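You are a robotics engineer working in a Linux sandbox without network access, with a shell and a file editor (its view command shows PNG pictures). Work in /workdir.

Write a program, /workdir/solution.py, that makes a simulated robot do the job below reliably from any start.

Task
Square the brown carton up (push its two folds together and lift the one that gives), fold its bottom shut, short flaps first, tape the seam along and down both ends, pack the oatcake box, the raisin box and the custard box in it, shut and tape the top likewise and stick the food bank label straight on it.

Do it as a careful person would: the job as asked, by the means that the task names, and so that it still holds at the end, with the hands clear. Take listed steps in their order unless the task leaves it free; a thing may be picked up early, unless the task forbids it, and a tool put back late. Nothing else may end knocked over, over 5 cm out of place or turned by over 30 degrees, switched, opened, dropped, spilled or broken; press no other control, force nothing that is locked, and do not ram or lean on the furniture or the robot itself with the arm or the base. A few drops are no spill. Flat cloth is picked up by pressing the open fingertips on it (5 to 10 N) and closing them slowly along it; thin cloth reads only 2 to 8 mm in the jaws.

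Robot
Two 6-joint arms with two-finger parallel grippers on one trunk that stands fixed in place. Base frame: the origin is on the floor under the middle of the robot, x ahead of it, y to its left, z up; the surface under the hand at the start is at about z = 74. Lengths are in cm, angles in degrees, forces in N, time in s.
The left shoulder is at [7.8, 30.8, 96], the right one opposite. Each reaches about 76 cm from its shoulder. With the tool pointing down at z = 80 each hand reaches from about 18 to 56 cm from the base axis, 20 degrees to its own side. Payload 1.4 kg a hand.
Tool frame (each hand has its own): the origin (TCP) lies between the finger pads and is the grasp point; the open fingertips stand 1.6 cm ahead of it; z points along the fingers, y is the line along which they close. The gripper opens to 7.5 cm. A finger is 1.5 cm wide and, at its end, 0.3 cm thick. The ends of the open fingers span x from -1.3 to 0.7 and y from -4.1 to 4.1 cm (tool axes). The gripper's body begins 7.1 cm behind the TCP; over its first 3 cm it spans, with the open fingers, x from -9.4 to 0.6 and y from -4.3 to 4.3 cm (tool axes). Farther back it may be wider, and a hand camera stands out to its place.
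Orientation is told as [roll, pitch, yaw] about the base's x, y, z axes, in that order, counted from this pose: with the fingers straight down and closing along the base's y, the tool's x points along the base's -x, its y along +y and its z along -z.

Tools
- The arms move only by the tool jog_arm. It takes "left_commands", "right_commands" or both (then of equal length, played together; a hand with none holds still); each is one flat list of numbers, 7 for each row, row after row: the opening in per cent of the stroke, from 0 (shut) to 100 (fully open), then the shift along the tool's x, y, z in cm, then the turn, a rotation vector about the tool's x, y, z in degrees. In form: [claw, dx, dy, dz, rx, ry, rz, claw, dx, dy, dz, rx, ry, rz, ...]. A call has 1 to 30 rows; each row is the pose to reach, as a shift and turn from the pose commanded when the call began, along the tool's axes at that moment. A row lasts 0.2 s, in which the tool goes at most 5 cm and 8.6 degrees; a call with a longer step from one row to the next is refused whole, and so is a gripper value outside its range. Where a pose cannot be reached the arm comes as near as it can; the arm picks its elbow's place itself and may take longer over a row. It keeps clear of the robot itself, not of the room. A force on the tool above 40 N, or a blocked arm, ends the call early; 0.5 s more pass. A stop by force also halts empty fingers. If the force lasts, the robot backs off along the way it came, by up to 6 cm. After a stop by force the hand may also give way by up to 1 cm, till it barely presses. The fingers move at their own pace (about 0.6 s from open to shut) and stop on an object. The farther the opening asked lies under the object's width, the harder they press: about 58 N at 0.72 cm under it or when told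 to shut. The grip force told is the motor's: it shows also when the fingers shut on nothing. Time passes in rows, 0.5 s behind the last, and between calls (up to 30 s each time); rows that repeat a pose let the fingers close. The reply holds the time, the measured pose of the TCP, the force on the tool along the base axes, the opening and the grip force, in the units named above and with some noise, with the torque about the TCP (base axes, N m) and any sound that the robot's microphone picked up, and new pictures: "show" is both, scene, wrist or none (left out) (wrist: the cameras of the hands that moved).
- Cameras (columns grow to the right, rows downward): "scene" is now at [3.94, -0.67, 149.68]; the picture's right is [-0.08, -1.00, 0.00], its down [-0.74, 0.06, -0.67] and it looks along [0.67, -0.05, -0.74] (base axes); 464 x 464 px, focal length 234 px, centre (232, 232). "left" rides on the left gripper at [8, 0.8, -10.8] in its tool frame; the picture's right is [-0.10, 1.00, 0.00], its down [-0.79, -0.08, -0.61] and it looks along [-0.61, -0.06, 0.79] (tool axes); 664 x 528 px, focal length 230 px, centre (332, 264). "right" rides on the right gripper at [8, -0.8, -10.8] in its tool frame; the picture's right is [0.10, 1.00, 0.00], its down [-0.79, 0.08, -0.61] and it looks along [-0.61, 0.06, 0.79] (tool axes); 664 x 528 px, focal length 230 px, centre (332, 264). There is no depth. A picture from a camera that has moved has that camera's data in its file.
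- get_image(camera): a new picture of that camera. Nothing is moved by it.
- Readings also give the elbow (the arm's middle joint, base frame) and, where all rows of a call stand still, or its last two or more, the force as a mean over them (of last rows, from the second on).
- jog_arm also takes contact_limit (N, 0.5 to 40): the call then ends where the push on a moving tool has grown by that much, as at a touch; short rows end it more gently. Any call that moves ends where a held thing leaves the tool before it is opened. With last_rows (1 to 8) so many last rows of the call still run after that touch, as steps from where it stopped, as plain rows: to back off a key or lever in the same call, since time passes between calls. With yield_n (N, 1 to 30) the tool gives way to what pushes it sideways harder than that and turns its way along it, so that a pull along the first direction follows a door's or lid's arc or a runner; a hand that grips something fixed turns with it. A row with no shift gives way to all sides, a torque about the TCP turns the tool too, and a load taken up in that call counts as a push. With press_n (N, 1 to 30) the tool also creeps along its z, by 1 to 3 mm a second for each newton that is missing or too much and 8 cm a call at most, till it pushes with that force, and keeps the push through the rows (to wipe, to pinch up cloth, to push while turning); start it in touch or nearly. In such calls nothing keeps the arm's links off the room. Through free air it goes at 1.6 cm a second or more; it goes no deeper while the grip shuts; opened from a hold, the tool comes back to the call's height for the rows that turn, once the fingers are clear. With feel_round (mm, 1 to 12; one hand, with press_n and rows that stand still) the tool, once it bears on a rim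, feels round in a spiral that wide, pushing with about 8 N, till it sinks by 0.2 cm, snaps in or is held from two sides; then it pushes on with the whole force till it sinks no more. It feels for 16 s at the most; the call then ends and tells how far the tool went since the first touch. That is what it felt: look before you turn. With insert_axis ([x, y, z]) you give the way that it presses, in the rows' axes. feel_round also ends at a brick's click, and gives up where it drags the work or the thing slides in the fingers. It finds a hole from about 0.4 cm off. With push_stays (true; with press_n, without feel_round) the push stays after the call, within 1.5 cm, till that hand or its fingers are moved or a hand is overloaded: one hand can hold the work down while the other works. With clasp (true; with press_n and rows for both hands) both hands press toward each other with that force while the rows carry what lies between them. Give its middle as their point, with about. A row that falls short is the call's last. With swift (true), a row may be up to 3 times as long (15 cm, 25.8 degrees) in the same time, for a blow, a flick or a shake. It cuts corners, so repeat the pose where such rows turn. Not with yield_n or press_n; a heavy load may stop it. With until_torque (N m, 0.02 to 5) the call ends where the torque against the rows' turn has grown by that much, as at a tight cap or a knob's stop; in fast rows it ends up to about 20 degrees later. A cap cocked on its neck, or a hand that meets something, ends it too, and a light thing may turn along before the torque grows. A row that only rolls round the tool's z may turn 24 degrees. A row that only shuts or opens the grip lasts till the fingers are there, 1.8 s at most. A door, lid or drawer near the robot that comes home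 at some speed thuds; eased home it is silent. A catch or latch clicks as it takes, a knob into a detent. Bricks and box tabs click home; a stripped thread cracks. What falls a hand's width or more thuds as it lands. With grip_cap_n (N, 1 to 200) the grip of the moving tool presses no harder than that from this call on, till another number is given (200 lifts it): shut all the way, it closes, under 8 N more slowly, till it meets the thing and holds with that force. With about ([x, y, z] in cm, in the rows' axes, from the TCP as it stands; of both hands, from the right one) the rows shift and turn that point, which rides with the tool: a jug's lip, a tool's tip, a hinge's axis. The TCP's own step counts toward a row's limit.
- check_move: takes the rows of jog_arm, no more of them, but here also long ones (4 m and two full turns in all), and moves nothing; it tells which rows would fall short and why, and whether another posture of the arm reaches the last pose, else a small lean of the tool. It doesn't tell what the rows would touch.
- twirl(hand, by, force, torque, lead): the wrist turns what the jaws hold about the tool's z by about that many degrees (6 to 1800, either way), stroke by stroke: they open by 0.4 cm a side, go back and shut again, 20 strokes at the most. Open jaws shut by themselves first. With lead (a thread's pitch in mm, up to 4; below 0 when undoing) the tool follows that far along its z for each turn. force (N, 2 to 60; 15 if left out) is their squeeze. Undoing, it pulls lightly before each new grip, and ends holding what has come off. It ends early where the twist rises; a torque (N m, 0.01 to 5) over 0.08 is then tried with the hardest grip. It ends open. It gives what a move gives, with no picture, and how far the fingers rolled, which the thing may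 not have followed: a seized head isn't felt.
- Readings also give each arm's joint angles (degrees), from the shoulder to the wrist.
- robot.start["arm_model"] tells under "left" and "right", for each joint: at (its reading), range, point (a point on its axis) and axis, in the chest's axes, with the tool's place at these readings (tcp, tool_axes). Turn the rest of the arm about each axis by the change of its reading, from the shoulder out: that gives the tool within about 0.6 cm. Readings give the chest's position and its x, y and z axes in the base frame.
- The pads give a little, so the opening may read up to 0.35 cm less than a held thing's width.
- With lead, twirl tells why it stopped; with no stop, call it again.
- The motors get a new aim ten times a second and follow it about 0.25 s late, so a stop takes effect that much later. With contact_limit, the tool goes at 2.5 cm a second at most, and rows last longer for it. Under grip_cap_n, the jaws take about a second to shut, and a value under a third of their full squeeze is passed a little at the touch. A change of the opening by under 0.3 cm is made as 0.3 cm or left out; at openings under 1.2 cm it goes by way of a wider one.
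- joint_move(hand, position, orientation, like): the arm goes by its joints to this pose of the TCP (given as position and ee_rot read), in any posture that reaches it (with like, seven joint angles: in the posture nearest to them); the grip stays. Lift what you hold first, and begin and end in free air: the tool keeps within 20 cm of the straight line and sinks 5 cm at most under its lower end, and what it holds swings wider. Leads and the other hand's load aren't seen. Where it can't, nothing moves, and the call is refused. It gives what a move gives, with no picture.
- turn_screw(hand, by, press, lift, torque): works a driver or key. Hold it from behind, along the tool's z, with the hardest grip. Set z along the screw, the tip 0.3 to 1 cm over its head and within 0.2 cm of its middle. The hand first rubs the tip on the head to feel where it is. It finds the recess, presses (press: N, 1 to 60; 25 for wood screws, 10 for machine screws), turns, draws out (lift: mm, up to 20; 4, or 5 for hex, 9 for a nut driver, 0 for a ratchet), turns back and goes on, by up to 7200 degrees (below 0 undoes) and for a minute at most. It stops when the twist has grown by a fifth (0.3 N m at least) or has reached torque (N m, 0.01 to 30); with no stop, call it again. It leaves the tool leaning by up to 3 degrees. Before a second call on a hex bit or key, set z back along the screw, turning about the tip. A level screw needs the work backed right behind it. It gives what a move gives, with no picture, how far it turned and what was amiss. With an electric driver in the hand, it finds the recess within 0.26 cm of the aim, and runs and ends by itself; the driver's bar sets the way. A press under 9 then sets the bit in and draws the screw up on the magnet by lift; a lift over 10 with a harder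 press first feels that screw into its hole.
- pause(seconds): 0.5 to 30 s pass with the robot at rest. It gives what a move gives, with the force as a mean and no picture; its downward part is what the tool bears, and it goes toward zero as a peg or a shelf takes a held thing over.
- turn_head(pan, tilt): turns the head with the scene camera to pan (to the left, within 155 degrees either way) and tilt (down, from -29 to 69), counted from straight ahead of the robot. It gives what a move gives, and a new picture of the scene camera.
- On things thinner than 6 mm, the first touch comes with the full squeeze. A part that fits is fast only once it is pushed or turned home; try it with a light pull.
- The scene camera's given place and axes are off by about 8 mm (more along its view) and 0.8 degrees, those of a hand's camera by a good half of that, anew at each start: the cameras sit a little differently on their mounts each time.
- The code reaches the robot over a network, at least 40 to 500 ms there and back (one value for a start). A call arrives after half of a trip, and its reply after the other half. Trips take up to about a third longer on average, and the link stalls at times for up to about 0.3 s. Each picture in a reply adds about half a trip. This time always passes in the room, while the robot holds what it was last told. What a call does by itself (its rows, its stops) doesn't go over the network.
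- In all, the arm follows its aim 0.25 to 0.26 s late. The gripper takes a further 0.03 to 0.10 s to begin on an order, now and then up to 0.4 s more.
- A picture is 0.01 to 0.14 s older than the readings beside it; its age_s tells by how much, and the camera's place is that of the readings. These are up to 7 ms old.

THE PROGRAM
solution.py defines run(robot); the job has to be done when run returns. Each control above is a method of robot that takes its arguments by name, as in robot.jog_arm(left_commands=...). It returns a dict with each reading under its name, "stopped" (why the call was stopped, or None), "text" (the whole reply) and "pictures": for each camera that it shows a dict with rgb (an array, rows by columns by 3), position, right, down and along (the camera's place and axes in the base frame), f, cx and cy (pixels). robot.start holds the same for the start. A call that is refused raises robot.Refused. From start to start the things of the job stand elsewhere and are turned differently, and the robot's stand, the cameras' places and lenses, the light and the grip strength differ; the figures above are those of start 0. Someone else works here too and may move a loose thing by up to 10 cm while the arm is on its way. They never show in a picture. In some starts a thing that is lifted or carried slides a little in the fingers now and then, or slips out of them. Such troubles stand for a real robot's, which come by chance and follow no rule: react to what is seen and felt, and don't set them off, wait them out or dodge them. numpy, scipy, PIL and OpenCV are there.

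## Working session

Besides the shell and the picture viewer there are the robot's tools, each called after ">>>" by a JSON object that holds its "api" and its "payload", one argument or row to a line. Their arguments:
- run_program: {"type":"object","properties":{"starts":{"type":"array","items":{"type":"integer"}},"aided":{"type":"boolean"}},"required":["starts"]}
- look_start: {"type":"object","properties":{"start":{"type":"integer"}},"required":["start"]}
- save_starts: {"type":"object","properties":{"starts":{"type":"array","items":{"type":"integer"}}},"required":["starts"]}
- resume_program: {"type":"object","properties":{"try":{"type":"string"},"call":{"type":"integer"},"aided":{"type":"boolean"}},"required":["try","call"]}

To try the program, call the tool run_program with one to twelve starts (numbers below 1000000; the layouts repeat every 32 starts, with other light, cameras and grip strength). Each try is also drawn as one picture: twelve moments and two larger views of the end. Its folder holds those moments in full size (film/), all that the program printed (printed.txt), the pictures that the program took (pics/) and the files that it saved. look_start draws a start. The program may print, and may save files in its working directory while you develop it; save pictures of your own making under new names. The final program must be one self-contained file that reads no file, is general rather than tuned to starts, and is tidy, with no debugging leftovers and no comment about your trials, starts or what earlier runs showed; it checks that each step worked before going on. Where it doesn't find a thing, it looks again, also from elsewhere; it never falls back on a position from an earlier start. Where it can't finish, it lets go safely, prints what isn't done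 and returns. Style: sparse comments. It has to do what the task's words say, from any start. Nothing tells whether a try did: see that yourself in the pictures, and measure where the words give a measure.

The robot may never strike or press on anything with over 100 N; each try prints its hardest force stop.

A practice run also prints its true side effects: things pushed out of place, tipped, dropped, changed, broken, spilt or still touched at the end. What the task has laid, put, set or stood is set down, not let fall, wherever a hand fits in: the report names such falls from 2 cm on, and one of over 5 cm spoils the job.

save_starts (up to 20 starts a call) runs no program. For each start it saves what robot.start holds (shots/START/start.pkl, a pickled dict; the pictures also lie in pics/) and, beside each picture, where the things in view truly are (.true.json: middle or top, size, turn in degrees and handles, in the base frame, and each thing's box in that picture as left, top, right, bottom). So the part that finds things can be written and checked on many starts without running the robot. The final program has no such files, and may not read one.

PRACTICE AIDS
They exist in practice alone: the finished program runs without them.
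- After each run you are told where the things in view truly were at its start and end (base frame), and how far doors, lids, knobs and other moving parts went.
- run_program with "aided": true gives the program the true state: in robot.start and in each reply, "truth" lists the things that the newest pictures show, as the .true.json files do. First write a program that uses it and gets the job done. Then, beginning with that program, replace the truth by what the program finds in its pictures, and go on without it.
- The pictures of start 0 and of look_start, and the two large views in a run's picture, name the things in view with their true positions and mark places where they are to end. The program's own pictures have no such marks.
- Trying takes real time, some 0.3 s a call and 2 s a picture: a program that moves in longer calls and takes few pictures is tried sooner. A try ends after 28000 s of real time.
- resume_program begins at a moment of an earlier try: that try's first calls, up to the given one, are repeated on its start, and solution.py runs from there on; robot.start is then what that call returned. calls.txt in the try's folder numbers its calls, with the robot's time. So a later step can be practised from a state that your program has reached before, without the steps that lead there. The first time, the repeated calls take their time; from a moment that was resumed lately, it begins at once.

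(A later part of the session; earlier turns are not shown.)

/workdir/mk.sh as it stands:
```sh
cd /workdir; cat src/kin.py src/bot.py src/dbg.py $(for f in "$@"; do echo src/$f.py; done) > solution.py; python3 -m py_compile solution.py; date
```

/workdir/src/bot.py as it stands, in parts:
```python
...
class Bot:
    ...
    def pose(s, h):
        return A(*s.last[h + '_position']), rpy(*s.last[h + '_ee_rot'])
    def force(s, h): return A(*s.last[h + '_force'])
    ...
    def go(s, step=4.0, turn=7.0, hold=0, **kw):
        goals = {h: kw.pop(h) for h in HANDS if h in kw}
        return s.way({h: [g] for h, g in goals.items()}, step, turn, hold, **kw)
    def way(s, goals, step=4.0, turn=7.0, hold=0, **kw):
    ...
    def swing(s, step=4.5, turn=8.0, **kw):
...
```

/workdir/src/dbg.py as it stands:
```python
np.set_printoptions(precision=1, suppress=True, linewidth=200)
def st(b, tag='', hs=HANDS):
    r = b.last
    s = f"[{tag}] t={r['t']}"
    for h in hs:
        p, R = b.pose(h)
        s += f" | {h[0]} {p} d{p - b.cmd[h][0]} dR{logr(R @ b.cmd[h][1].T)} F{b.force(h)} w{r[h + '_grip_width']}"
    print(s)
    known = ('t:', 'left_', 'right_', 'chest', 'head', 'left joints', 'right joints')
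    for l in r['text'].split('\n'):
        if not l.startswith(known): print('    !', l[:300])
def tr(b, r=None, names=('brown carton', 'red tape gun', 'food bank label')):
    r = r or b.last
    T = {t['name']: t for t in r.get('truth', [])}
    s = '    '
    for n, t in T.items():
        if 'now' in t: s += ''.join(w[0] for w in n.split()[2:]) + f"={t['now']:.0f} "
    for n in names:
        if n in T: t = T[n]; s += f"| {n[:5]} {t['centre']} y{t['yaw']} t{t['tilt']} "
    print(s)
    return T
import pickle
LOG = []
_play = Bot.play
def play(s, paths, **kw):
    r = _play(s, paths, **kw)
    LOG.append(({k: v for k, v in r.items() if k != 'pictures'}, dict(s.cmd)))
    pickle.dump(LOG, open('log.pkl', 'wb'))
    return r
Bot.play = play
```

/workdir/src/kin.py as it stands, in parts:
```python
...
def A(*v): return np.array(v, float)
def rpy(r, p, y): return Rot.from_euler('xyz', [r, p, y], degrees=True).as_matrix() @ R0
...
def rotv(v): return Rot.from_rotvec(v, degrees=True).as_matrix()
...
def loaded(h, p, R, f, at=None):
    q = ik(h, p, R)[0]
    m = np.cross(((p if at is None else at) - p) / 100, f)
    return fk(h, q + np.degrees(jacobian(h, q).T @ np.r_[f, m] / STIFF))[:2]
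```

>>> {"api": "run_program", "payload": {
  "starts": [13],
  "aided": true
}}

```text
start 13: the program ran to its end; ended at 37 s after 19 calls; force stops 0; side effects: none; picture: runs/009_start13/film.png
truly, at the start (base frame, cm): brown carton middle [42.0, -17.5, 74.2], turned -90.0 degrees; oatcake box middle [28.8, 11.6, 76.0], turned -104.0 degrees; brown carton inside top [37.5, -17.5, 81.8], turned -90.0 degrees; raisin box middle [41.0, 5.0, 75.8], turned -94.0 degrees; custard box middle [51.6, 9.0, 76.1], turned 53.0 degrees; food bank label middle [64.0, -5.0, 81.5], turned -90.0 degrees; brown carton front bottom flap middle [33.1, -17.5, 74.2], turned to 0.0 degrees (shut 90.0, open 0.0); brown carton left bottom flap middle [33.5, -14.0, 74.8], turned to 0.0 degrees (shut 90.0, open 0.0); brown carton back bottom flap middle [33.1, -32.5, 75.1], turned to 0.0 degrees (shut 90.0, open 0.0); brown carton left wall middle [42.0, -14.0, 74.8], turned to 2.0 degrees (shut 90.0, open 0.0); brown carton back wall middle [42.0, -32.5, 75.1], turned to 178.0 degrees (shut 90.0, open 0.0); brown carton left top flap middle [50.5, -14.0, 74.8], turned to 0.0 degrees (shut 90.0, open 0.0); brown carton front top flap middle [50.9, -17.5, 74.2], turned to 0.0 degrees (shut 90.0, open 0.0); brown carton back top flap middle [50.9, -32.5, 75.1], turned to 0.0 degrees (shut 90.0, open 0.0); label feeder middle [66.6, -5.0, 77.7], turned -90.0 degrees; red tape gun middle [48.4, -54.6, 76.9], turned 10.0 degrees
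truly, at the end (base frame, cm): brown carton middle [43.1, -10.9, 74.2], turned -102.0 degrees; oatcake box middle [28.8, 11.6, 76.0], turned -104.0 degrees; brown carton inside top [38.7, -10.0, 81.8], turned -102.0 degrees; raisin box middle [42.9, 15.8, 75.8], turned -99.0 degrees; custard box middle [52.6, 14.8, 76.1], turned 53.0 degrees; food bank label middle [64.0, -5.0, 81.5], turned -90.0 degrees; brown carton left wall middle [43.8, -7.5, 74.8], turned to 2.0 degrees (shut 90.0, open 0.0); brown carton front bottom flap middle [34.4, -9.1, 74.2], turned to 0.0 degrees (shut 90.0, open 0.0); brown carton left bottom flap middle [35.5, -5.7, 74.8], turned to 0.0 degrees (shut 90.0, open 0.0); brown carton left top flap middle [52.1, -9.3, 74.8], turned to 0.0 degrees (shut 90.0, open 0.0); brown carton front top flap middle [51.7, -12.8, 74.2], turned to 0.0 degrees (shut 90.0, open 0.0); brown carton back wall middle [39.9, -25.6, 75.1], turned to 178.0 degrees (shut 90.0, open 0.0); brown carton back bottom flap middle [31.2, -23.7, 75.1], turned to 0.0 degrees (shut 90.0, open 0.0); brown carton back top flap middle [48.6, -27.5, 75.1], turned to 0.5 degrees (shut 90.0, open 0.0); label feeder middle [66.6, -5.0, 77.7], turned -90.0 degrees; red tape gun middle [48.4, -54.6, 76.9], turned 10.0 degrees
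truly, parts that move: brown carton front bottom flap turns from 90 (shut) to 0 (open) degrees: 0 at the start, 0 to 0 on the way, 0 at the end; brown carton left bottom flap turns from 90 (shut) to 0 (open) degrees: 0 at the start, 0 to 0 on the way, 0 at the end; brown carton back bottom flap turns from 90 (shut) to 0 (open) degrees: 0 at the start, 0 to 0 on the way, 0 at the end; brown carton left wall turns from 90 (shut) to 0 (open) degrees: 2 at the start, 2 to 2 on the way, 2 at the end; brown carton back wall turns from 90 (shut) to 0 (open) degrees: 178 at the start, 178 to 178 on the way, 178 at the end; brown carton left top flap turns from 90 (shut) to 0 (open) degrees: 0 at the start, 0 to 0 on the way, 0 at the end; brown carton front top flap turns from 90 (shut) to 0 (open) degrees: 0 at the start, 0 to 0 on the way, 0 at the end; brown carton back top flap turns from 90 (shut) to 0 (open) degrees: 0 at the start, 0 to 0.5 on the way, 0.5 at the end
 hand out of reach, approached as far as the arm can: row 1 (row 1: the arm would meet the other arm; short by 0.4 cm and 2.0 degrees)']
0 74 [ 40.5 -26.4  85. ] [ 38.9 -26.2  73.8] [-4.9 15.4  8.2] [  0.9 -13.2   5.4]    bw=178 btf=0 bbf=0 ftf=0 fbf=0 lw=2 ltf=0 lbf=0 | brown [43.0, -0.6, 74.2] y-100.0 t0 
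    lw=2 bw=178 fbf=0 lbf=0 bbf=0 ftf=0 ltf=0 btf=0 | brown [43.0, -0.6, 74.2] y-100.0 t0 | red t [48.4, -54.6, 76.9] y10.0 t0 | food  [64.0, -5.0, 81.5] y-90.0 t0 
5 73.5 [45.5  4.2 74.9] [ 44.1 -20.2  75.2] [-1.7  7.3 16.6] [-1.7 -0.5  2.7]    bw=178 lw=2 btf=0 lbf=0 ltf=0 bbf=0 fbf=0 ftf=0 | brown [43.9, -3.9, 74.2] y-101.0 t0 
12 73.8 [44.7 -3.4 75.1] [ 42.8 -13.1  76.1] [-2.7 10.8  8.1] [-1.4 -7.5  2.9]    lw=2 fbf=0 lbf=0 ltf=0 ftf=0 bw=178 bbf=0 btf=0 | brown [43.0, -11.1, 74.2] y-102.0 t0 
STOP None ['left hand out of reach, approached as far as the arm can: row 3 (row 3: the arm would meet the other arm; short by 0.7 cm and 0.0 degrees)', 'right hand out of reach, approached as far as the arm can: row 3 (row 3: the arm would meet the other arm; short by 1.1 cm and 1.0 degrees)']
16 75.5 [44.6 -3.5 75. ] [ 43.  -13.3  76.2] [-6.5 21.9 12.8] [ -4.8 -18.    3.4]    lw=2 fbf=0 lbf=0 ltf=0 ftf=0 bw=178 bbf=0 btf=0 | brown [43.0, -11.1, 74.2] y-102.0 t0 
STOP None ['left hand out of reach, approached as far as the arm can: row 1 (row 1: the arm would meet the other arm; short by 0.9 cm and 1.0 degrees)', 'right hand out of reach, approached as far as the arm can: row 1 (row 1: the arm would meet the other arm; short by 1.1 cm and 2.0 degrees)']
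22 76 [44.6 -3.6 75.1] [ 43.  -13.3  76.2] [-4.1 19.9 11.6] [ -3.6 -18.    3.4]    lw=2 fbf=0 lbf=0 ltf=0 ftf=0 bw=178 bbf=0 btf=0 | brown [43.0, -11.1, 74.2] y-102.0 t0 
STOP stopped in row 1 (left hand): the arm was blocked (hand on the other arm); the commanded pose is now the measured one []
27 76 [44.8 -3.  75.3] [ 42.8 -14.   75.9] [0.2 1.3 1.3] [0.5 0.3 0.4]    lw=2 fbf=0 lbf=0 ltf=0 ftf=0 bw=178 bbf=0 btf=0 | brown [43.1, -10.9, 74.2] y-102.0 t0 
STOP None ['left hand out of reach, approached as far as the arm can: row 6 (row 6: the arm would meet the other arm; short by 1.4 cm and 2.0 degrees)', 'right hand out of reach, approached as far as the arm can: row 6 (row 6: the arm would meet the other arm; short by 0.7 cm and 1.0 degrees)']
27 79 [44.2 -3.9 75.9] [ 41.6 -13.6  76.8] [ 2.5 13.4  0.6] [ -2. -16.  -5.]    lw=2 fbf=0 lbf=0 ltf=0 ftf=0 bw=178 bbf=0 btf=0 | brown [43.1, -10.9, 74.2] y-102.0 t0
```

```bash
cd /workdir; head -12 runs/009_start13/printed.txt | cut -c1-230
```

```text
    fbf=0 lbf=0 bbf=0 lw=2 bw=178 ltf=0 ftf=0 btf=0 | brown [42.0, -17.5, 74.2] y-90.0 t0 | red t [48.4, -54.6, 76.9] y10.0 t0 | food  [64.0, -5.0, 81.5] y-90.0 t0 
5 73.5 [42.4 -7.5 75.3] [ 41.4 -43.4  74. ] [-2.2  2.   1.2] [ 0.5 -1.4  0.8]    lw=2 bw=178 ltf=0 lbf=0 bbf=0 ftf=0 fbf=0 btf=0 | brown [42.0, -17.5, 74.2] y-90.0 t0 
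12 73.8 [ 42.4 -14.7  79.2] [ 40.7 -38.   73.9] [-5.8  5.7  1.7] [ 0.8 -3.8  3.6]    lw=2 fbf=0 lbf=0 ftf=0 ltf=0 bw=178 bbf=0 btf=0 | brown [42.5, -12.2, 74.2] y-94.0 t0 
16 75.5 [ 41.5 -24.5  84.2] [ 39.2 -30.1  73.9] [-4.   5.5  0.1] [ 1.5 -3.3 -0.4]    bw=178 btf=0 bbf=0 ftf=0 fbf=0 lw=2 ltf=0 lbf=0 | brown [42.6, -4.3, 74.2] y-98.0 t0 
STOP None ['left hand out of reach, approached as far as the arm can: row 5 (row 5: the arm would meet the other arm; short by 1.5 cm and 1.0 degrees)', 'right hand out of reach, approached as far as the arm can: row 5 (row 5: the
22 76 [ 40.4 -27.6  85.5] [ 38.9 -26.2  73.9] [-2.7 10.1  3.3] [  0.8 -13.6   0.2]    bw=178 btf=0 bbf=0 ftf=0 fbf=0 lw=2 ltf=0 lbf=0 | brown [43.0, -0.7, 74.2] y-100.0 t0 
STOP stopped in row 1 (left hand): the arm was blocked (hand on the other arm); the commanded pose is now the measured one ['left hand out of reach, approached as far as the arm can: row 1 (row 1: the arm would meet the other arm;
28 76 [ 40.4 -27.2  85.3] [ 38.9 -26.4  73.9] [0.1 0.2 0.7] [-1.   0.2  0.3]    bw=178 btf=0 bbf=0 ftf=0 fbf=0 lw=2 ltf=0 lbf=0 | brown [43.0, -0.7, 74.2] y-100.0 t0 
STOP stopped in row 3 (left hand): the arm was blocked (hand on the other arm); the commanded pose is now the measured one []
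28 79 [ 40.4 -27.1  85.3] [ 38.8 -26.3  73.9] [ 1.2 -0.2  0.3] [-1.1 -0.1  0.8]    bw=178 btf=0 bbf=0 ftf=0 fbf=0 lw=2 ltf=0 lbf=0 | brown [43.0, -0.6, 74.2] y-100.0 t0 
STOP None ['left hand out of reach, approached as far as the arm can: row 3 (row 3: the arm would meet the other arm; short by 1.1 cm and 1.0 degrees)', 'right hand out of reach, approached as far as the arm can: row 3 (row 3: the
10 74 [ 40.5 -26.4  85. ] [ 39.  -26.2  73.8] [-4.6 17.   7.3] [  2.  -13.5   5.8]    bw=178 btf=0 bbf=0 ftf=0 fbf=0 lw=2 ltf=0 lbf=0 | brown [43.0, -0.6, 74.2] y-100.0 t0 
```

```bash
cd /workdir; cat > src/exp2.py <<'E'
TIP = 1.6
def tip(h, p, R, f=(0, 0, 0), c=0, dy=0):
    return (*loaded(h, A(*p) - TIP * R[:, 2] - dy * R[:, 1], R, A(*f), A(*p)), c)
def tp(b, h, dy=0):
    p, R = b.pose(h); return p + TIP * R[:, 2] + dy * R[:, 1]
def trial(b, RL, RR, lift, c, dy):
    T = tr(b, names=['brown carton']); p = A(*T['brown carton']['centre'])
    yl, yr, x = p[1] + 11.4, p[1] - 26.4, p[0]
    L = lambda p, f=(0, 0, 0): tip('left', p, RL, f, c, dy)
    R = lambda p, f=(0, 0, 0): tip('right', p, RR, f, c, -dy)
    b.swing(left=L((x, yl + 1.5, 82)), right=R((x, yr - 1.5, 82)))
    b.go(left=L((x, yl + 1.5, 72.6)), right=R((x, yr - 1.5, 73.2)), step=1.5, hold=2)
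    for f, dz in ((0, -1), (5, -1), (12, -.7), (15, 1.0), (21, 1.5), (27, 1.5), (27, 4), (10, 0), (0, 0)):
        l, r = tp(b, 'left', dy), tp(b, 'right', -dy)
        if l[1] - r[1] < 31: print('lost'); break
        if f == 0: l[1], r[1] = yl, yr
        m = (l[1] + r[1]) / 2 - (yl + yr) / 2
        b.go(left=L((x, l[1] - m * .5, 73.8 + (dz if lift == 'l' else -1)), (0, -f, 0)), right=R((x, r[1] - m * .5, 74.2 + (dz if lift == 'r' else -1)), (0, f, 0)), step=1.5, turn=4, hold=1, show='scene' if f > 20 else 'none')
        print(f, dz, tp(b, 'left', dy), tp(b, 'right', -dy), b.force('left'), b.force('right'), end=''); T = tr(b, names=['brown carton']) if f > 20 else print()
    b.go(left=L((x, yl + 1.5, 82)), right=R((x, yr - 1.5, 82)), show='scene')
def run(robot):
    b = Bot(robot)
    trial(b, rotv([-18, 0, 0]) @ rpy(0, -15, 0), rotv([8, 0, 0]) @ rpy(0, -20, 0), 'l', 0, 0)
    trial(b, rotv([-12, 0, 0]) @ rpy(0, -15, 0), rotv([18, 0, 0]) @ rpy(0, -25, 0), 'r', 100, 3.75)
E
sh mk.sh exp2
```

```text
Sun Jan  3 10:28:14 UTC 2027
```

>>> {"api": "run_program", "payload": {
  "starts": [13],
  "aided": true
}}

```text
start 13: the program ran to its end; ended at 24 s after 12 calls; force stops 0; side effects: none; picture: runs/010_start13/film.png
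truly, at the start (base frame, cm): brown carton middle [42.0, -17.5, 74.2], turned -90.0 degrees; oatcake box middle [28.8, 11.6, 76.0], turned -104.0 degrees; brown carton inside top [37.5, -17.5, 81.8], turned -90.0 degrees; raisin box middle [41.0, 5.0, 75.8], turned -94.0 degrees; custard box middle [51.6, 9.0, 76.1], turned 53.0 degrees; food bank label middle [64.0, -5.0, 81.5], turned -90.0 degrees; brown carton front bottom flap middle [33.1, -17.5, 74.2], turned to 0.0 degrees (shut 90.0, open 0.0); brown carton left bottom flap middle [33.5, -14.0, 74.8], turned to 0.0 degrees (shut 90.0, open 0.0); brown carton back bottom flap middle [33.1, -32.5, 75.1], turned to 0.0 degrees (shut 90.0, open 0.0); brown carton left wall middle [42.0, -14.0, 74.8], turned to 2.0 degrees (shut 90.0, open 0.0); brown carton back wall middle [42.0, -32.5, 75.1], turned to 178.0 degrees (shut 90.0, open 0.0); brown carton left top flap middle [50.5, -14.0, 74.8], turned to 0.0 degrees (shut 90.0, open 0.0); brown carton front top flap middle [50.9, -17.5, 74.2], turned to 0.0 degrees (shut 90.0, open 0.0); brown carton back top flap middle [50.9, -32.5, 75.1], turned to 0.0 degrees (shut 90.0, open 0.0); label feeder middle [66.6, -5.0, 77.7], turned -90.0 degrees; red tape gun middle [48.4, -54.6, 76.9], turned 10.0 degrees
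truly, at the end (base frame, cm): brown carton middle [41.7, -7.6, 74.2], turned -96.0 degrees; oatcake box middle [28.8, 11.6, 76.0], turned -104.0 degrees; brown carton inside top [37.3, -7.1, 81.8], turned -96.0 degrees; raisin box middle [41.1, 8.6, 75.8], turned -96.0 degrees; custard box middle [51.6, 9.0, 76.1], turned 53.0 degrees; food bank label middle [64.0, -5.0, 81.5], turned -90.0 degrees; brown carton left wall middle [42.1, -4.1, 74.8], turned to 2.0 degrees (shut 90.0, open 0.0); brown carton left bottom flap middle [33.7, -3.1, 74.8], turned to 0.0 degrees (shut 90.0, open 0.0); brown carton left top flap middle [50.6, -5.0, 74.8], turned to 0.0 degrees (shut 90.0, open 0.0); brown carton front bottom flap middle [32.9, -6.6, 74.2], turned to 0.0 degrees (shut 90.0, open 0.0); brown carton front top flap middle [50.6, -8.5, 74.2], turned to 0.0 degrees (shut 90.0, open 0.0); brown carton right wall middle [39.7, -26.0, 74.4], turned to 2.0 degrees (shut 90.0, open 0.0); brown carton right top flap middle [48.1, -26.9, 74.4], turned to -0.0 degrees (shut 90.0, open 0.0); brown carton back wall middle [40.1, -22.5, 75.1], turned to 178.0 degrees (shut 90.0, open 0.0); brown carton back top flap middle [48.9, -23.4, 75.1], turned to 0.0 degrees (shut 90.0, open 0.0); red tape gun middle [48.4, -54.6, 76.9], turned 10.0 degrees
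truly, parts that move: brown carton front bottom flap turns from 90 (shut) to 0 (open) degrees: 0 at the start, 0 to 0 on the way, 0 at the end; brown carton left bottom flap turns from 90 (shut) to 0 (open) degrees: 0 at the start, 0 to 0 on the way, 0 at the end; brown carton back bottom flap turns from 90 (shut) to 0 (open) degrees: 0 at the start, 0 to 0 on the way, 0 at the end; brown carton left wall turns from 90 (shut) to 0 (open) degrees: 2 at the start, 2 to 2 on the way, 2 at the end; brown carton back wall turns from 90 (shut) to 0 (open) degrees: 178 at the start, 178 to 178 on the way, 178 at the end; brown carton left top flap turns from 90 (shut) to 0 (open) degrees: 0 at the start, 0 to 0 on the way, 0 at the end; brown carton front top flap turns from 90 (shut) to 0 (open) degrees: 0 at the start, 0 to 0 on the way, 0 at the end; brown carton back top flap turns from 90 (shut) to 0 (open) degrees: 0 at the start, 0 to 0 on the way, 0 at the end
    fbf=0 lbf=0 bbf=0 lw=2 bw=178 ltf=0 ftf=0 btf=0 | brown [42.0, -17.5, 74.2] y-90.0 t0 
0 -1 [42.5 -4.7 74.2] [ 42.2 -45.6  74. ] [-3.7  7.9  7. ] [-0.1 -5.8  6.1]
5 -1 [43.  -7.4 75. ] [ 42.  -43.9  74. ] [0.7 1.  0.7] [-3.5 -0.8  2.9]
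12 -0.7 [ 42.6 -14.7  78.6] [ 41.3 -38.7  73.9] [-2.5  3.8  1.6] [-0.1 -4.   4.2]
lost
    lw=2 lbf=0 ltf=0 fbf=0 ftf=0 bw=178 btf=0 bbf=0 | brown [42.3, -12.6, 74.2] y-94.0 t0 
0 -1 [42.3 -0.4 77.5] [ 42.5 -40.8  74. ] [-7.   7.  18.3] [-0.8 -4.5  6.3]
5 -1 [43.1 -3.9 75.4] [ 42.5 -39.7  74. ] [-1.   0.9  2.3] [-2.3 -1.8  5. ]
12 -0.7 [ 43.4 -11.9  77.1] [ 41.2 -33.4  73.9] [-4.3  3.6  0.6] [ 0.8 -1.   2.2]
lost
```

```bash
cd /workdir; cat > src/exp2.py <<'E'
TIP = 1.6
def tip(h, p, R, f=(0, 0, 0), c=0, dy=0):
    return (*loaded(h, A(*p) - TIP * R[:, 2] - dy * R[:, 1], R, A(*f), A(*p)), c)
def tp(b, h, dy=0):
    p, R = b.pose(h); return p + TIP * R[:, 2] + dy * R[:, 1]
def trial(b, RL, RR, lift, c, dy):
    T = tr(b, names=['brown carton']); p = A(*T['brown carton']['centre'])
    yl, yr, x = p[1] + 11.4, p[1] - 26.4, p[0]
    L = lambda p, f=(0, 0, 0): tip('left', p, RL, f, c, dy)
    R = lambda p, f=(0, 0, 0): tip('right', p, RR, f, c, -dy)
    b.swing(left=L((x, yl + 1., 82)), right=R((x, yr - 1., 82)))
    b.go(left=L((x, yl + 1., 73.)), right=R((x, yr - 1., 73.4)), step=1.5, hold=2)
    for f, dz in ((0, -1), (6, -1), (12, -1), (15, -1), (15, 0.0), (15, 1.0), (21, 1.5), (27, 1.5), (27, 4), (10, 0), (0, 0)):
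        l, r = tp(b, 'left', dy), tp(b, 'right', -dy)
        if l[1] - r[1] < 31: print('lost'); break
        if f == 0: l[1], r[1] = yl - .7, yr + .7
        m = (l[1] + r[1]) / 2 - (yl + yr) / 2
        dl, dr = (dz if lift == 'l' else -1), (dz if lift == 'r' else -1)
        b.go(left=L((x, l[1] - m * .5, 73.8 + dl), (0, -f, -3 * (dl < 0))), right=R((x, r[1] - m * .5, 74.2 + dr), (0, f, 0)), step=1.5, turn=4, hold=1, show='scene' if f > 20 else 'none')
        print(f, dz, tp(b, 'left', dy), tp(b, 'right', -dy), b.force('left'), b.force('right'), end=''); T = tr(b, names=['brown carton']) if f > 20 else print()
    b.go(left=L((x, yl + 1.5, 82)), right=R((x, yr - 1.5, 82)), show='scene')
def run(robot):
    b = Bot(robot)
    trial(b, rotv([-18, 0, 0]) @ rpy(0, -15, 0), rotv([8, 0, 0]) @ rpy(0, -20, 0), 'l', 0, 0)
    trial(b, rotv([-8, 0, 0]) @ rpy(0, -25, 0), rotv([18, 0, 0]) @ rpy(0, -25, 0), 'r', 100, 3.75)
E
sh mk.sh exp2
```

```text
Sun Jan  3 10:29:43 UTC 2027
```

>>> {"api": "run_program", "payload": {
  "starts": [13],
  "aided": true
}}

```text
start 13: the program ran to its end; ended at 34 s after 18 calls; force stops 0; side effects: none; picture: runs/011_start13/film.png
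truly, at the start (base frame, cm): brown carton middle [42.0, -17.5, 74.2], turned -90.0 degrees; oatcake box middle [28.8, 11.6, 76.0], turned -104.0 degrees; brown carton inside top [37.5, -17.5, 81.8], turned -90.0 degrees; raisin box middle [41.0, 5.0, 75.8], turned -94.0 degrees; custard box middle [51.6, 9.0, 76.1], turned 53.0 degrees; food bank label middle [64.0, -5.0, 81.5], turned -90.0 degrees; brown carton front bottom flap middle [33.1, -17.5, 74.2], turned to 0.0 degrees (shut 90.0, open 0.0); brown carton left bottom flap middle [33.5, -14.0, 74.8], turned to 0.0 degrees (shut 90.0, open 0.0); brown carton back bottom flap middle [33.1, -32.5, 75.1], turned to 0.0 degrees (shut 90.0, open 0.0); brown carton left wall middle [42.0, -14.0, 74.8], turned to 2.0 degrees (shut 90.0, open 0.0); brown carton back wall middle [42.0, -32.5, 75.1], turned to 178.0 degrees (shut 90.0, open 0.0); brown carton left top flap middle [50.5, -14.0, 74.8], turned to 0.0 degrees (shut 90.0, open 0.0); brown carton front top flap middle [50.9, -17.5, 74.2], turned to 0.0 degrees (shut 90.0, open 0.0); brown carton back top flap middle [50.9, -32.5, 75.1], turned to 0.0 degrees (shut 90.0, open 0.0); label feeder middle [66.6, -5.0, 77.7], turned -90.0 degrees; red tape gun middle [48.4, -54.6, 76.9], turned 10.0 degrees
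truly, at the end (base frame, cm): brown carton middle [41.9, -9.1, 74.2], turned -97.0 degrees; oatcake box middle [28.8, 11.6, 76.0], turned -104.0 degrees; brown carton inside top [37.4, -8.6, 81.8], turned -97.0 degrees; raisin box middle [41.5, 7.0, 75.8], turned -96.0 degrees; custard box middle [51.6, 9.0, 76.1], turned 53.0 degrees; food bank label middle [64.0, -5.0, 81.5], turned -90.0 degrees; brown carton left wall middle [42.3, -5.6, 74.8], turned to 2.0 degrees (shut 90.0, open 0.0); brown carton left bottom flap middle [33.8, -4.7, 74.8], turned to 0.1 degrees (shut 90.0, open 0.0); brown carton left top flap middle [50.7, -6.6, 74.8], turned to 0.1 degrees (shut 90.0, open 0.0); brown carton right wall middle [39.7, -27.5, 74.4], turned to 2.0 degrees (shut 90.0, open 0.0); brown carton front bottom flap middle [33.0, -8.1, 74.2], turned to 0.0 degrees (shut 90.0, open 0.0); brown carton right top flap middle [48.2, -28.5, 74.5], turned to 0.3 degrees (shut 90.0, open 0.0); brown carton front top flap middle [50.7, -10.2, 74.2], turned to 0.0 degrees (shut 90.0, open 0.0); brown carton back wall middle [40.1, -24.0, 75.1], turned to 178.0 degrees (shut 90.0, open 0.0); brown carton back top flap middle [49.0, -25.0, 75.1], turned to 0.0 degrees (shut 90.0, open 0.0); brown carton back bottom flap middle [31.3, -23.0, 75.1], turned to 0.0 degrees (shut 90.0, open 0.0)
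truly, parts that move: brown carton front bottom flap turns from 90 (shut) to 0 (open) degrees: 0 at the start, 0 to 0 on the way, 0 at the end; brown carton left bottom flap turns from 90 (shut) to 0 (open) degrees: 0 at the start, 0 to 0.1 on the way, 0.1 at the end; brown carton back bottom flap turns from 90 (shut) to 0 (open) degrees: 0 at the start, 0 to 0 on the way, 0 at the end; brown carton left wall turns from 90 (shut) to 0 (open) degrees: 2 at the start, 2 to 2 on the way, 2 at the end; brown carton back wall turns from 90 (shut) to 0 (open) degrees: 178 at the start, 178 to 178 on the way, 178 at the end; brown carton left top flap turns from 90 (shut) to 0 (open) degrees: 0 at the start, 0 to 0.1 on the way, 0.1 at the end; brown carton front top flap turns from 90 (shut) to 0 (open) degrees: 0 at the start, 0 to 0 on the way, 0 at the end; brown carton back top flap turns from 90 (shut) to 0 (open) degrees: 0 at the start, 0 to 0 on the way, 0 at the end
    fbf=0 lbf=0 bbf=0 lw=2 bw=178 ltf=0 ftf=0 btf=0 | brown [42.0, -17.5, 74.2] y-90.0 t0 
0 -1 [42.5 -5.2 74.1] [ 42.1 -45.   74. ] [-4.4  7.5 10.3] [ 0.2 -4.6  3.8]
6 -1 [42.7 -6.8 74.6] [ 41.9 -43.2  73.9] [0.2 3.1 4.5] [-3.2 -0.5  4.3]
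12 -1 [42.6 -7.1 74.6] [ 41.9 -42.8  73.9] [-3.8 16.7  6.4] [ -1.6 -14.8   6.6]
15 -1 [42.6 -7.2 74.7] [ 41.9 -42.7  73.9] [-5.6 20.8  8.9] [ -2.9 -15.6   4.8]
15 0.0 [42.7 -7.3 74.8] [ 41.9 -42.7  73.9] [ 2.4 14.7  1.7] [ -3.6 -15.6   4.6]
15 1.0 [42.7 -7.3 74.8] [ 41.9 -42.7  73.9] [ 0.8 16.1  1.1] [ -2.1 -16.6   5.1]
21 1.5 [42.7 -7.5 75. ] [ 42.  -42.5  73.9] [-0.8 22.7 -1. ] [ -1.6 -22.6   3.7]    lw=2 bw=178 ltf=0 lbf=0 bbf=0 ftf=0 btf=0 fbf=0 | brown [42.0, -17.3, 74.2] y-90.0 t0 
27 1.5 [42.6 -7.7 75. ] [ 41.8 -42.2  73.8] [-0.6 29.3 -0.2] [ -3.1 -31.1   4.8]    lw=2 bw=178 ltf=0 lbf=0 bbf=0 ftf=0 btf=0 fbf=0 | brown [42.0, -17.3, 74.2] y-90.0 t0 
STOP stopped in row 3 (left hand): the arm was blocked (hand on something outside); the commanded pose is now the measured one []
27 4 [42.  -6.2 75.7] [ 42.  -43.7  74. ] [-3.1  2.9  0.8] [ 0.6 -1.3  2.2]    lw=2 bw=178 ltf=0 lbf=0 bbf=0 btf=0 ftf=-0 fbf=-0 | brown [41.7, -17.4, 74.2] y-89.0 t0 
10 0 [ 43.3 -13.8  79. ] [ 40.5 -37.2  73.9] [-1.7  2.3 -0.1] [-2.2  0.1  2.4]
lost
    lw=2 lbf=0 ltf=0 fbf=0 ftf=0 bw=178 btf=0 bbf=0 | brown [42.5, -11.4, 74.2] y-95.0 t0 
0 -1 [44.4 -2.  75. ] [ 42.5 -37.1  73.9] [-2.4  6.4 10.6] [-1.3 -5.4  4.5]
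6 -1 [44.2 -5.5 75.4] [ 42.7 -35.5  74. ] [-2.7  5.   7.3] [ 0.2 -6.2  0.4]
lost
```

```bash
cd /workdir; python3 - <<'E'
s=open('src/exp2.py').read()
s=s[:s.index('def run')]
s=s.replace("((0, -1), (6, -1), (12, -1), (15, -1), (15, 0.0), (15, 1.0), (21, 1.5), (27, 1.5), (27, 4), (10, 0), (0, 0))","((0, -1), (6, -1), (12, -.5), (15, 1.0), (21, 1.5), (26, 2.5), (30, 2.5), (30, 5), (33, 5))")
s=s.replace("(0, -f, -3 * (dl < 0))","(0, -f, -3 * (f < 20))").replace("    b.go(left=L((x, yl + 1.5, 82)), right=R((x, yr - 1.5, 82)), show='scene')\n","").replace("if l[1] - r[1] < 31: print('lost'); break","if l[1] - r[1] < 31 or b.last['stopped']: print('lost'); break")
s+='''def run(robot):
    b = Bot(robot)
    trial(b, rotv([2, 0, 0]) @ rpy(0, -10, 0), rotv([26, 0, 0]) @ rpy(0, -22, 0), 'r', 0, 0)
    robot.get_image(camera='left'); robot.get_image(camera='right')
'''
open('src/exp2.py','w').write(s)
E
sh mk.sh exp2
```

```text
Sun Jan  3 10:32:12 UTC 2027
```

>>> {"api": "run_program", "payload": {
  "starts": [13],
  "aided": true
}}

```text
start 13: the program ran to its end; ended at 18 s after 10 calls; force stops 0; side effects: wj carton left is still touched; picture: runs/012_start13/film.png
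truly, at the start (base frame, cm): brown carton middle [42.0, -17.5, 74.2], turned -90.0 degrees; oatcake box middle [28.8, 11.6, 76.0], turned -104.0 degrees; brown carton inside top [37.5, -17.5, 81.8], turned -90.0 degrees; raisin box middle [41.0, 5.0, 75.8], turned -94.0 degrees; custard box middle [51.6, 9.0, 76.1], turned 53.0 degrees; food bank label middle [64.0, -5.0, 81.5], turned -90.0 degrees; brown carton front bottom flap middle [33.1, -17.5, 74.2], turned to 0.0 degrees (shut 90.0, open 0.0); brown carton left bottom flap middle [33.5, -14.0, 74.8], turned to 0.0 degrees (shut 90.0, open 0.0); brown carton back bottom flap middle [33.1, -32.5, 75.1], turned to 0.0 degrees (shut 90.0, open 0.0); brown carton left wall middle [42.0, -14.0, 74.8], turned to 2.0 degrees (shut 90.0, open 0.0); brown carton back wall middle [42.0, -32.5, 75.1], turned to 178.0 degrees (shut 90.0, open 0.0); brown carton left top flap middle [50.5, -14.0, 74.8], turned to 0.0 degrees (shut 90.0, open 0.0); brown carton front top flap middle [50.9, -17.5, 74.2], turned to 0.0 degrees (shut 90.0, open 0.0); brown carton back top flap middle [50.9, -32.5, 75.1], turned to 0.0 degrees (shut 90.0, open 0.0); label feeder middle [66.6, -5.0, 77.7], turned -90.0 degrees; red tape gun middle [48.4, -54.6, 76.9], turned 10.0 degrees
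truly, at the end (base frame, cm): brown carton middle [42.3, -16.6, 74.2], turned -90.0 degrees; oatcake box middle [28.8, 11.6, 76.0], turned -104.0 degrees; brown carton inside top [37.9, -16.6, 81.9], turned -90.0 degrees; raisin box middle [41.0, 5.0, 75.8], turned -94.0 degrees; custard box middle [51.6, 9.0, 76.1], turned 53.0 degrees; food bank label middle [64.0, -5.0, 81.5], turned -90.0 degrees; brown carton left wall middle [42.3, -13.1, 74.8], turned to 2.0 degrees (shut 90.0, open 0.0); brown carton right wall middle [42.4, -35.1, 74.4], turned to 2.0 degrees (shut 90.0, open 0.0); brown carton left bottom flap middle [33.8, -13.1, 74.8], turned to 0.0 degrees (shut 90.0, open 0.0); brown carton back wall middle [42.4, -31.6, 75.1], turned to 178.0 degrees (shut 90.0, open 0.0); brown carton left top flap middle [50.8, -13.1, 74.8], turned to 0.0 degrees (shut 90.0, open 0.0); brown carton right bottom flap middle [33.9, -35.2, 74.4], turned to 0.1 degrees (shut 90.0, open 0.0); brown carton right top flap middle [50.9, -35.1, 74.4], turned to 0.1 degrees (shut 90.0, open 0.0); brown carton front bottom flap middle [33.4, -16.7, 74.2], turned to -0.0 degrees (shut 90.0, open 0.0); red tape gun middle [48.4, -54.6, 76.9], turned 10.0 degrees; brown carton back bottom flap middle [33.5, -31.6, 75.1], turned to 0.1 degrees (shut 90.0, open 0.0)
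truly, parts that move: brown carton front bottom flap turns from 90 (shut) to 0 (open) degrees: 0 at the start, 0 to 0 on the way, -0 at the end; brown carton left bottom flap turns from 90 (shut) to 0 (open) degrees: 0 at the start, 0 to 0 on the way, 0 at the end; brown carton back bottom flap turns from 90 (shut) to 0 (open) degrees: 0 at the start, 0 to 0.1 on the way, 0.1 at the end; brown carton left wall turns from 90 (shut) to 0 (open) degrees: 2 at the start, 2 to 2 on the way, 2 at the end; brown carton back wall turns from 90 (shut) to 0 (open) degrees: 178 at the start, 178 to 178 on the way, 178 at the end; brown carton left top flap turns from 90 (shut) to 0 (open) degrees: 0 at the start, 0 to 0 on the way, 0 at the end; brown carton front top flap turns from 90 (shut) to 0 (open) degrees: 0 at the start, 0 to 0 on the way, 0 at the end; brown carton back top flap turns from 90 (shut) to 0 (open) degrees: 0 at the start, 0 to 0.1 on the way, 0.1 at the end
    fbf=0 lbf=0 bbf=0 lw=2 bw=178 ltf=0 ftf=0 btf=0 | brown [42.0, -17.5, 74.2] y-90.0 t0 
0 -1 [42.1 -5.5 74.1] [ 42.2 -45.   74. ] [-1.1  2.8  7.7] [-0.8 -5.5  3.3]
6 -1 [42.1 -5.7 74.2] [ 41.2 -42.2  74. ] [1.7 3.4 7.4] [-2.3  1.5  2.1]
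12 -0.5 [42.1 -6.  74.2] [ 41.4 -41.7  74.1] [-5.4 17.7  6.8] [ -1.1 -13.9   1.6]
15 1.0 [42.  -6.1 74.2] [ 41.9 -41.6  75.2] [-9.7 24.9  6.7] [  1.1 -14.8  -1.2]
21 1.5 [42.  -6.3 74.3] [ 41.9 -41.3  75.7] [-10.1  31.6   3.6] [  0.7 -20.8  -1.7]    lw=2 lbf=0 ltf=0 bw=178 fbf=0 bbf=0 ftf=0 btf=0 | brown [42.2, -16.3, 74.6] y-90.0 t2 
STOP stopped in row 4 (left hand): the arm was blocked (hand on something outside); the commanded pose is now the measured one []
26 2.5 [41.3 -4.8 74.7] [ 42.9 -42.7  76.6] [-3.6  5.   0.4] [ 1.1 -0.1 -0.5]    lw=2 lbf=0 bw=178 ltf=0 fbf=-0 bbf=0 btf=0 ftf=-0 | brown [42.3, -16.6, 74.2] y-90.0 t0 
lost
```

```bash
cd /workdir; cat > src/exp3.py <<'E'
TIP = 1.6
def tip(h, p, R, f=(0, 0, 0), c=0, dy=0):
    return (*loaded(h, A(*p) - TIP * R[:, 2] - dy * R[:, 1], R, A(*f), A(*p)), c)
def tp(b, h, dy=0):
    p, R = b.pose(h); return p + TIP * R[:, 2] + dy * R[:, 1]
def say(b, tag):
    print(tag, tp(b, 'left'), tp(b, 'right'), b.force('left'), b.force('right'), end=''); return tr(b, names=['brown carton'])
def run(robot):
    b = Bot(robot)
    L = lambda p, R, f=(0, 0, 0): tip('left', p, R, f)
    R = lambda p, R, f=(0, 0, 0): tip('right', p, R, f)
    RL, RR = rpy(0, -15, -45), rotv([0, -40, 0]) @ rpy(0, 0, 80)
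    b.swing(left=L((42, -12, 82), RL), right=R((28, -36, 82), RR))
    b.go(left=L((42, -12, 74.5), RL, (0, 0, -8)), right=R((28, -36, 73.3), RR), step=1.5, hold=1)
    b.go(right=R((30.5, -36, 73.5), RR), step=0.7, hold=1, show='both'); say(b, 'push')
    b.way(dict(right=[R((31.5, -36, 76), RR), R((33, -36, 79), RR)]), step=0.8, hold=1, show='both'); say(b, 'lift')
    b.way(dict(right=[R((36, -36, 80.5), RR), R((40, -36, 80), RR)]), step=0.8, hold=1, show='scene'); say(b, 'up')
    b.way(dict(right=[R((28, -36, 82), RR), R((28, -42, 88), RR)]), hold=1, show='scene'); say(b, 'free')
    RP = rotv([0, 0, -30]) @ rotv([0, -40, 0]) @ rpy(0, 0, -70)
    RR = rotv([20, 0, 0]) @ rpy(0, -25, 0)
    b.go(left=L((42, -12, 88), RL))
    b.swing(left=L((27, -22, 84), RP), right=R((42, -45.5, 88), RR))
    b.way(dict(left=[L((31.5, -25.5, 77), RP), L((31.5, -25.5, 74), RP, (0, 0, -8))], right=[R((42, -45.5, 78), RR), R((42, -45.5, 73.4), RR)]), step=1.5, hold=1, show='both'); say(b, 'pin')
    b.go(right=R((42, -42, 73.6), RR), step=0.7, hold=1)
    for y, z in ((-41, 76), (-39.5, 80), (-35, 84), (-28, 86), (-20, 85)):
        b.go(right=R((42, y, z), rotv([(z - 74) * 1.5, 0, 0]) @ RR), step=0.8, hold=1, show='scene'); say(b, (y, z))
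    b.go(right=R((42, -40, 88), RR), step=2, hold=3, show='both'); say(b, 'back')
E
sh mk.sh exp3
```

```text
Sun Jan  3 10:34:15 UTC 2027
```

>>> {"api": "run_program", "payload": {
  "starts": [13],
  "aided": true
}}

```text
start 13: the program ran to its end; ended at 44 s after 16 calls; force stops 0; side effects: none; picture: runs/013_start13/film.png
truly, at the start (base frame, cm): brown carton middle [42.0, -17.5, 74.2], turned -90.0 degrees; oatcake box middle [28.8, 11.6, 76.0], turned -104.0 degrees; brown carton inside top [37.5, -17.5, 81.8], turned -90.0 degrees; raisin box middle [41.0, 5.0, 75.8], turned -94.0 degrees; custard box middle [51.6, 9.0, 76.1], turned 53.0 degrees; food bank label middle [64.0, -5.0, 81.5], turned -90.0 degrees; brown carton front bottom flap middle [33.1, -17.5, 74.2], turned to 0.0 degrees (shut 90.0, open 0.0); brown carton left bottom flap middle [33.5, -14.0, 74.8], turned to 0.0 degrees (shut 90.0, open 0.0); brown carton back bottom flap middle [33.1, -32.5, 75.1], turned to 0.0 degrees (shut 90.0, open 0.0); brown carton left wall middle [42.0, -14.0, 74.8], turned to 2.0 degrees (shut 90.0, open 0.0); brown carton back wall middle [42.0, -32.5, 75.1], turned to 178.0 degrees (shut 90.0, open 0.0); brown carton left top flap middle [50.5, -14.0, 74.8], turned to 0.0 degrees (shut 90.0, open 0.0); brown carton front top flap middle [50.9, -17.5, 74.2], turned to 0.0 degrees (shut 90.0, open 0.0); brown carton back top flap middle [50.9, -32.5, 75.1], turned to 0.0 degrees (shut 90.0, open 0.0); label feeder middle [66.6, -5.0, 77.7], turned -90.0 degrees; red tape gun middle [48.4, -54.6, 76.9], turned 10.0 degrees
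truly, at the end (base frame, cm): brown carton middle [42.3, -10.6, 76.6], turned -80.0 degrees; oatcake box middle [28.8, 11.6, 76.0], turned -104.0 degrees; brown carton inside top [38.1, -12.2, 84.2], turned -80.0 degrees; raisin box middle [41.0, 5.0, 75.8], turned -94.0 degrees; custard box middle [51.6, 9.0, 76.1], turned 53.0 degrees; food bank label middle [64.0, -5.0, 81.5], turned -90.0 degrees; brown carton back bottom flap middle [36.2, -26.9, 75.9], turned to -0.7 degrees (shut 90.0, open 0.0); brown carton right bottom flap middle [37.1, -30.2, 74.8], turned to -0.0 degrees (shut 90.0, open 0.0); brown carton front bottom flap middle [33.6, -12.1, 76.6], turned to 0.6 degrees (shut 90.0, open 0.0); brown carton back wall middle [44.9, -25.4, 75.8], turned to 177.9 degrees (shut 90.0, open 0.0); brown carton left bottom flap middle [33.4, -8.7, 77.7], turned to -0.7 degrees (shut 90.0, open 0.0); brown carton left wall middle [41.7, -7.2, 77.7], turned to 2.1 degrees (shut 90.0, open 0.0); red tape gun middle [48.4, -54.6, 76.9], turned 10.0 degrees; brown carton back top flap middle [53.7, -23.8, 75.8], turned to 0.7 degrees (shut 90.0, open 0.0); brown carton front top flap middle [51.1, -9.1, 76.6], turned to -0.3 degrees (shut 90.0, open 0.0); brown carton left top flap middle [50.1, -5.8, 77.7], turned to 0.3 degrees (shut 90.0, open 0.0)
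truly, parts that move: brown carton front bottom flap turns from 90 (shut) to 0 (open) degrees: 0 at the start, 0 to 2 on the way, 0.6 at the end; brown carton left bottom flap turns from 90 (shut) to 0 (open) degrees: 0 at the start, -1.5 to 0 on the way, -0.7 at the end; brown carton back bottom flap turns from 90 (shut) to 0 (open) degrees: 0 at the start, -0.7 to 2.3 on the way, -0.7 at the end; brown carton left wall turns from 90 (shut) to 0 (open) degrees: 2 at the start, 2 to 2.1 on the way, 2.1 at the end; brown carton back wall turns from 90 (shut) to 0 (open) degrees: 178 at the start, 177.9 to 178 on the way, 177.9 at the end; brown carton left top flap turns from 90 (shut) to 0 (open) degrees: 0 at the start, 0 to 0.3 on the way, 0.3 at the end; brown carton front top flap turns from 90 (shut) to 0 (open) degrees: 0 at the start, -0.4 to 0 on the way, -0.3 at the end; brown carton back top flap turns from 90 (shut) to 0 (open) degrees: 0 at the start, 0 to 0.7 on the way, 0.7 at the end
.0 degrees)']
push [ 41.4 -11.1  80.3] [ 28.3 -36.1  82.1] [ 2.2 -2.7 -0.5] [-1.   1.5  2.3]    lw=2 lbf=0 bbf=0 rbf=-0 ltf=0 fbf=0 ftf=0 bw=178 btf=0 | brown [42.0, -17.5, 74.2] y-90.0 t0 
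UNREACHABLE right [ 29.1 -36.   80. ] [-39.  -7.  82.] [ -7.  -7. 178. -30.  86. -85.] -2.8
STOP None ['right hand out of reach, approached as far as the arm can: row 1 (row 1: joint 3 at its end (1 is at the shoulder); short by 0.5 cm and 0.0 degrees)']
lift [ 41.4 -11.1  80.3] [ 28.6 -36.1  81.9] [ 2.2 -2.9  0.7] [-0.9 -1.6  3. ]    lw=2 bbf=0 rbf=-0 lbf=0 ltf=0 fbf=0 ftf=0 bw=178 btf=0 | brown [42.0, -17.5, 74.2] y-90.0 t0 
up [ 41.4 -11.1  80.3] [ 39.5 -35.7  79.6] [ 2.5 -1.8 -0.2] [-3.3  0.1  2.8]    lw=2 bw=178 rbf=-0 bbf=0 lbf=0 ltf=0 fbf=0 ftf=0 btf=0 | brown [42.0, -17.5, 74.2] y-90.0 t0 
UNREACHABLE right [ 27.  -36.   83.2] [-40.  -6.  82.] [ -8. -37. 177.   0.  85. -86.] -2.3
STOP None ['right hand out of reach, approached as far as the arm can: row 4 (row 4: joint 3 at its end (1 is at the shoulder); short by 1.6 cm and 0.0 degrees)']
free [ 41.4 -11.1  80.3] [ 30.2 -36.   82.2] [ 3.1 -3.7 -0.1] [3.9 1.4 0.4]    lw=2 bbf=0 rbf=-0 lbf=0 ltf=0 fbf=0 ftf=0 bw=178 btf=0 | brown [42.0, -17.5, 74.2] y-90.0 t0 
pin [ 30.8 -25.1  75.5] [ 41.4 -45.4  73.9] [-4.   6.9 14.2] [-2.7  0.7  8.8]    fbf=0 bbf=1 rw=2 lbf=0 rbf=-0 bw=178 lw=2 btf=0 ftf=0 | brown [42.0, -17.5, 74.2] y-90.0 t0 
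(-41, 76) [ 30.9 -25.1  75.5] [ 42.4 -43.1  74.3] [-4.9  6.7 13.8] [ 2.5 -2.7 -2.5]    fbf=0 rw=2 bbf=1 lbf=0 rbf=-0 bw=178 btf=0 lw=2 ftf=0 | brown [42.0, -17.3, 74.2] y-89.0 t0 
(-39.5, 80) [ 31.  -25.   75.7] [ 42.7 -42.6  77.7] [-5.2  7.4 13.5] [ 1.9 -4.2 -4.5]    fbf=2 rw=2 bbf=2 lbf=-2 rbf=-2 bw=178 btf=0 lw=2 ftf=0 | brown [41.8, -17.0, 77.3] y-88.0 t15 
(-35, 84) [ 31.  -24.4  74.3] [ 42.1 -35.7  82.7] [-2.8  3.  12.7] [ 3.1 -3.9 -1.8]    bbf=1 rbf=-0 fbf=1 rw=2 bw=178 lbf=-1 btf=1 lw=2 ftf=-0 | brown [42.3, -10.6, 76.6] y-80.0 t7 
(-28, 86) [ 31.  -24.4  74.3] [ 41.2 -27.9  84.8] [-3.2  2.  13.2] [ 1.2 -0.2 -1.1]    bbf=-1 rbf=-0 fbf=1 bw=178 rw=2 lbf=-1 btf=1 lw=2 ftf=-0 ltf=0 | brown [42.3, -10.6, 76.6] y-80.0 t7 
(-20, 85) [ 31.  -24.4  74.3] [ 41.1 -19.7  84. ] [-3.1  1.5 11.4] [ 2.  -1.6 -0.6]    bbf=-1 rbf=-0 bw=178 fbf=1 rw=2 lbf=-1 lw=2 btf=1 ftf=-0 ltf=0 | brown [42.3, -10.6, 76.6] y-80.0 t7 
back [ 31.  -24.4  74.3] [ 41.7 -39.5  87.3] [-3.1  1.5 12.6] [-3.8  2.1 -0.3]    bbf=-1 rbf=-0 fbf=1 bw=178 lbf=-1 lw=2 btf=1 ftf=-0 ltf=0 | brown [42.3, -10.6, 76.6] y-80.0 t7
```

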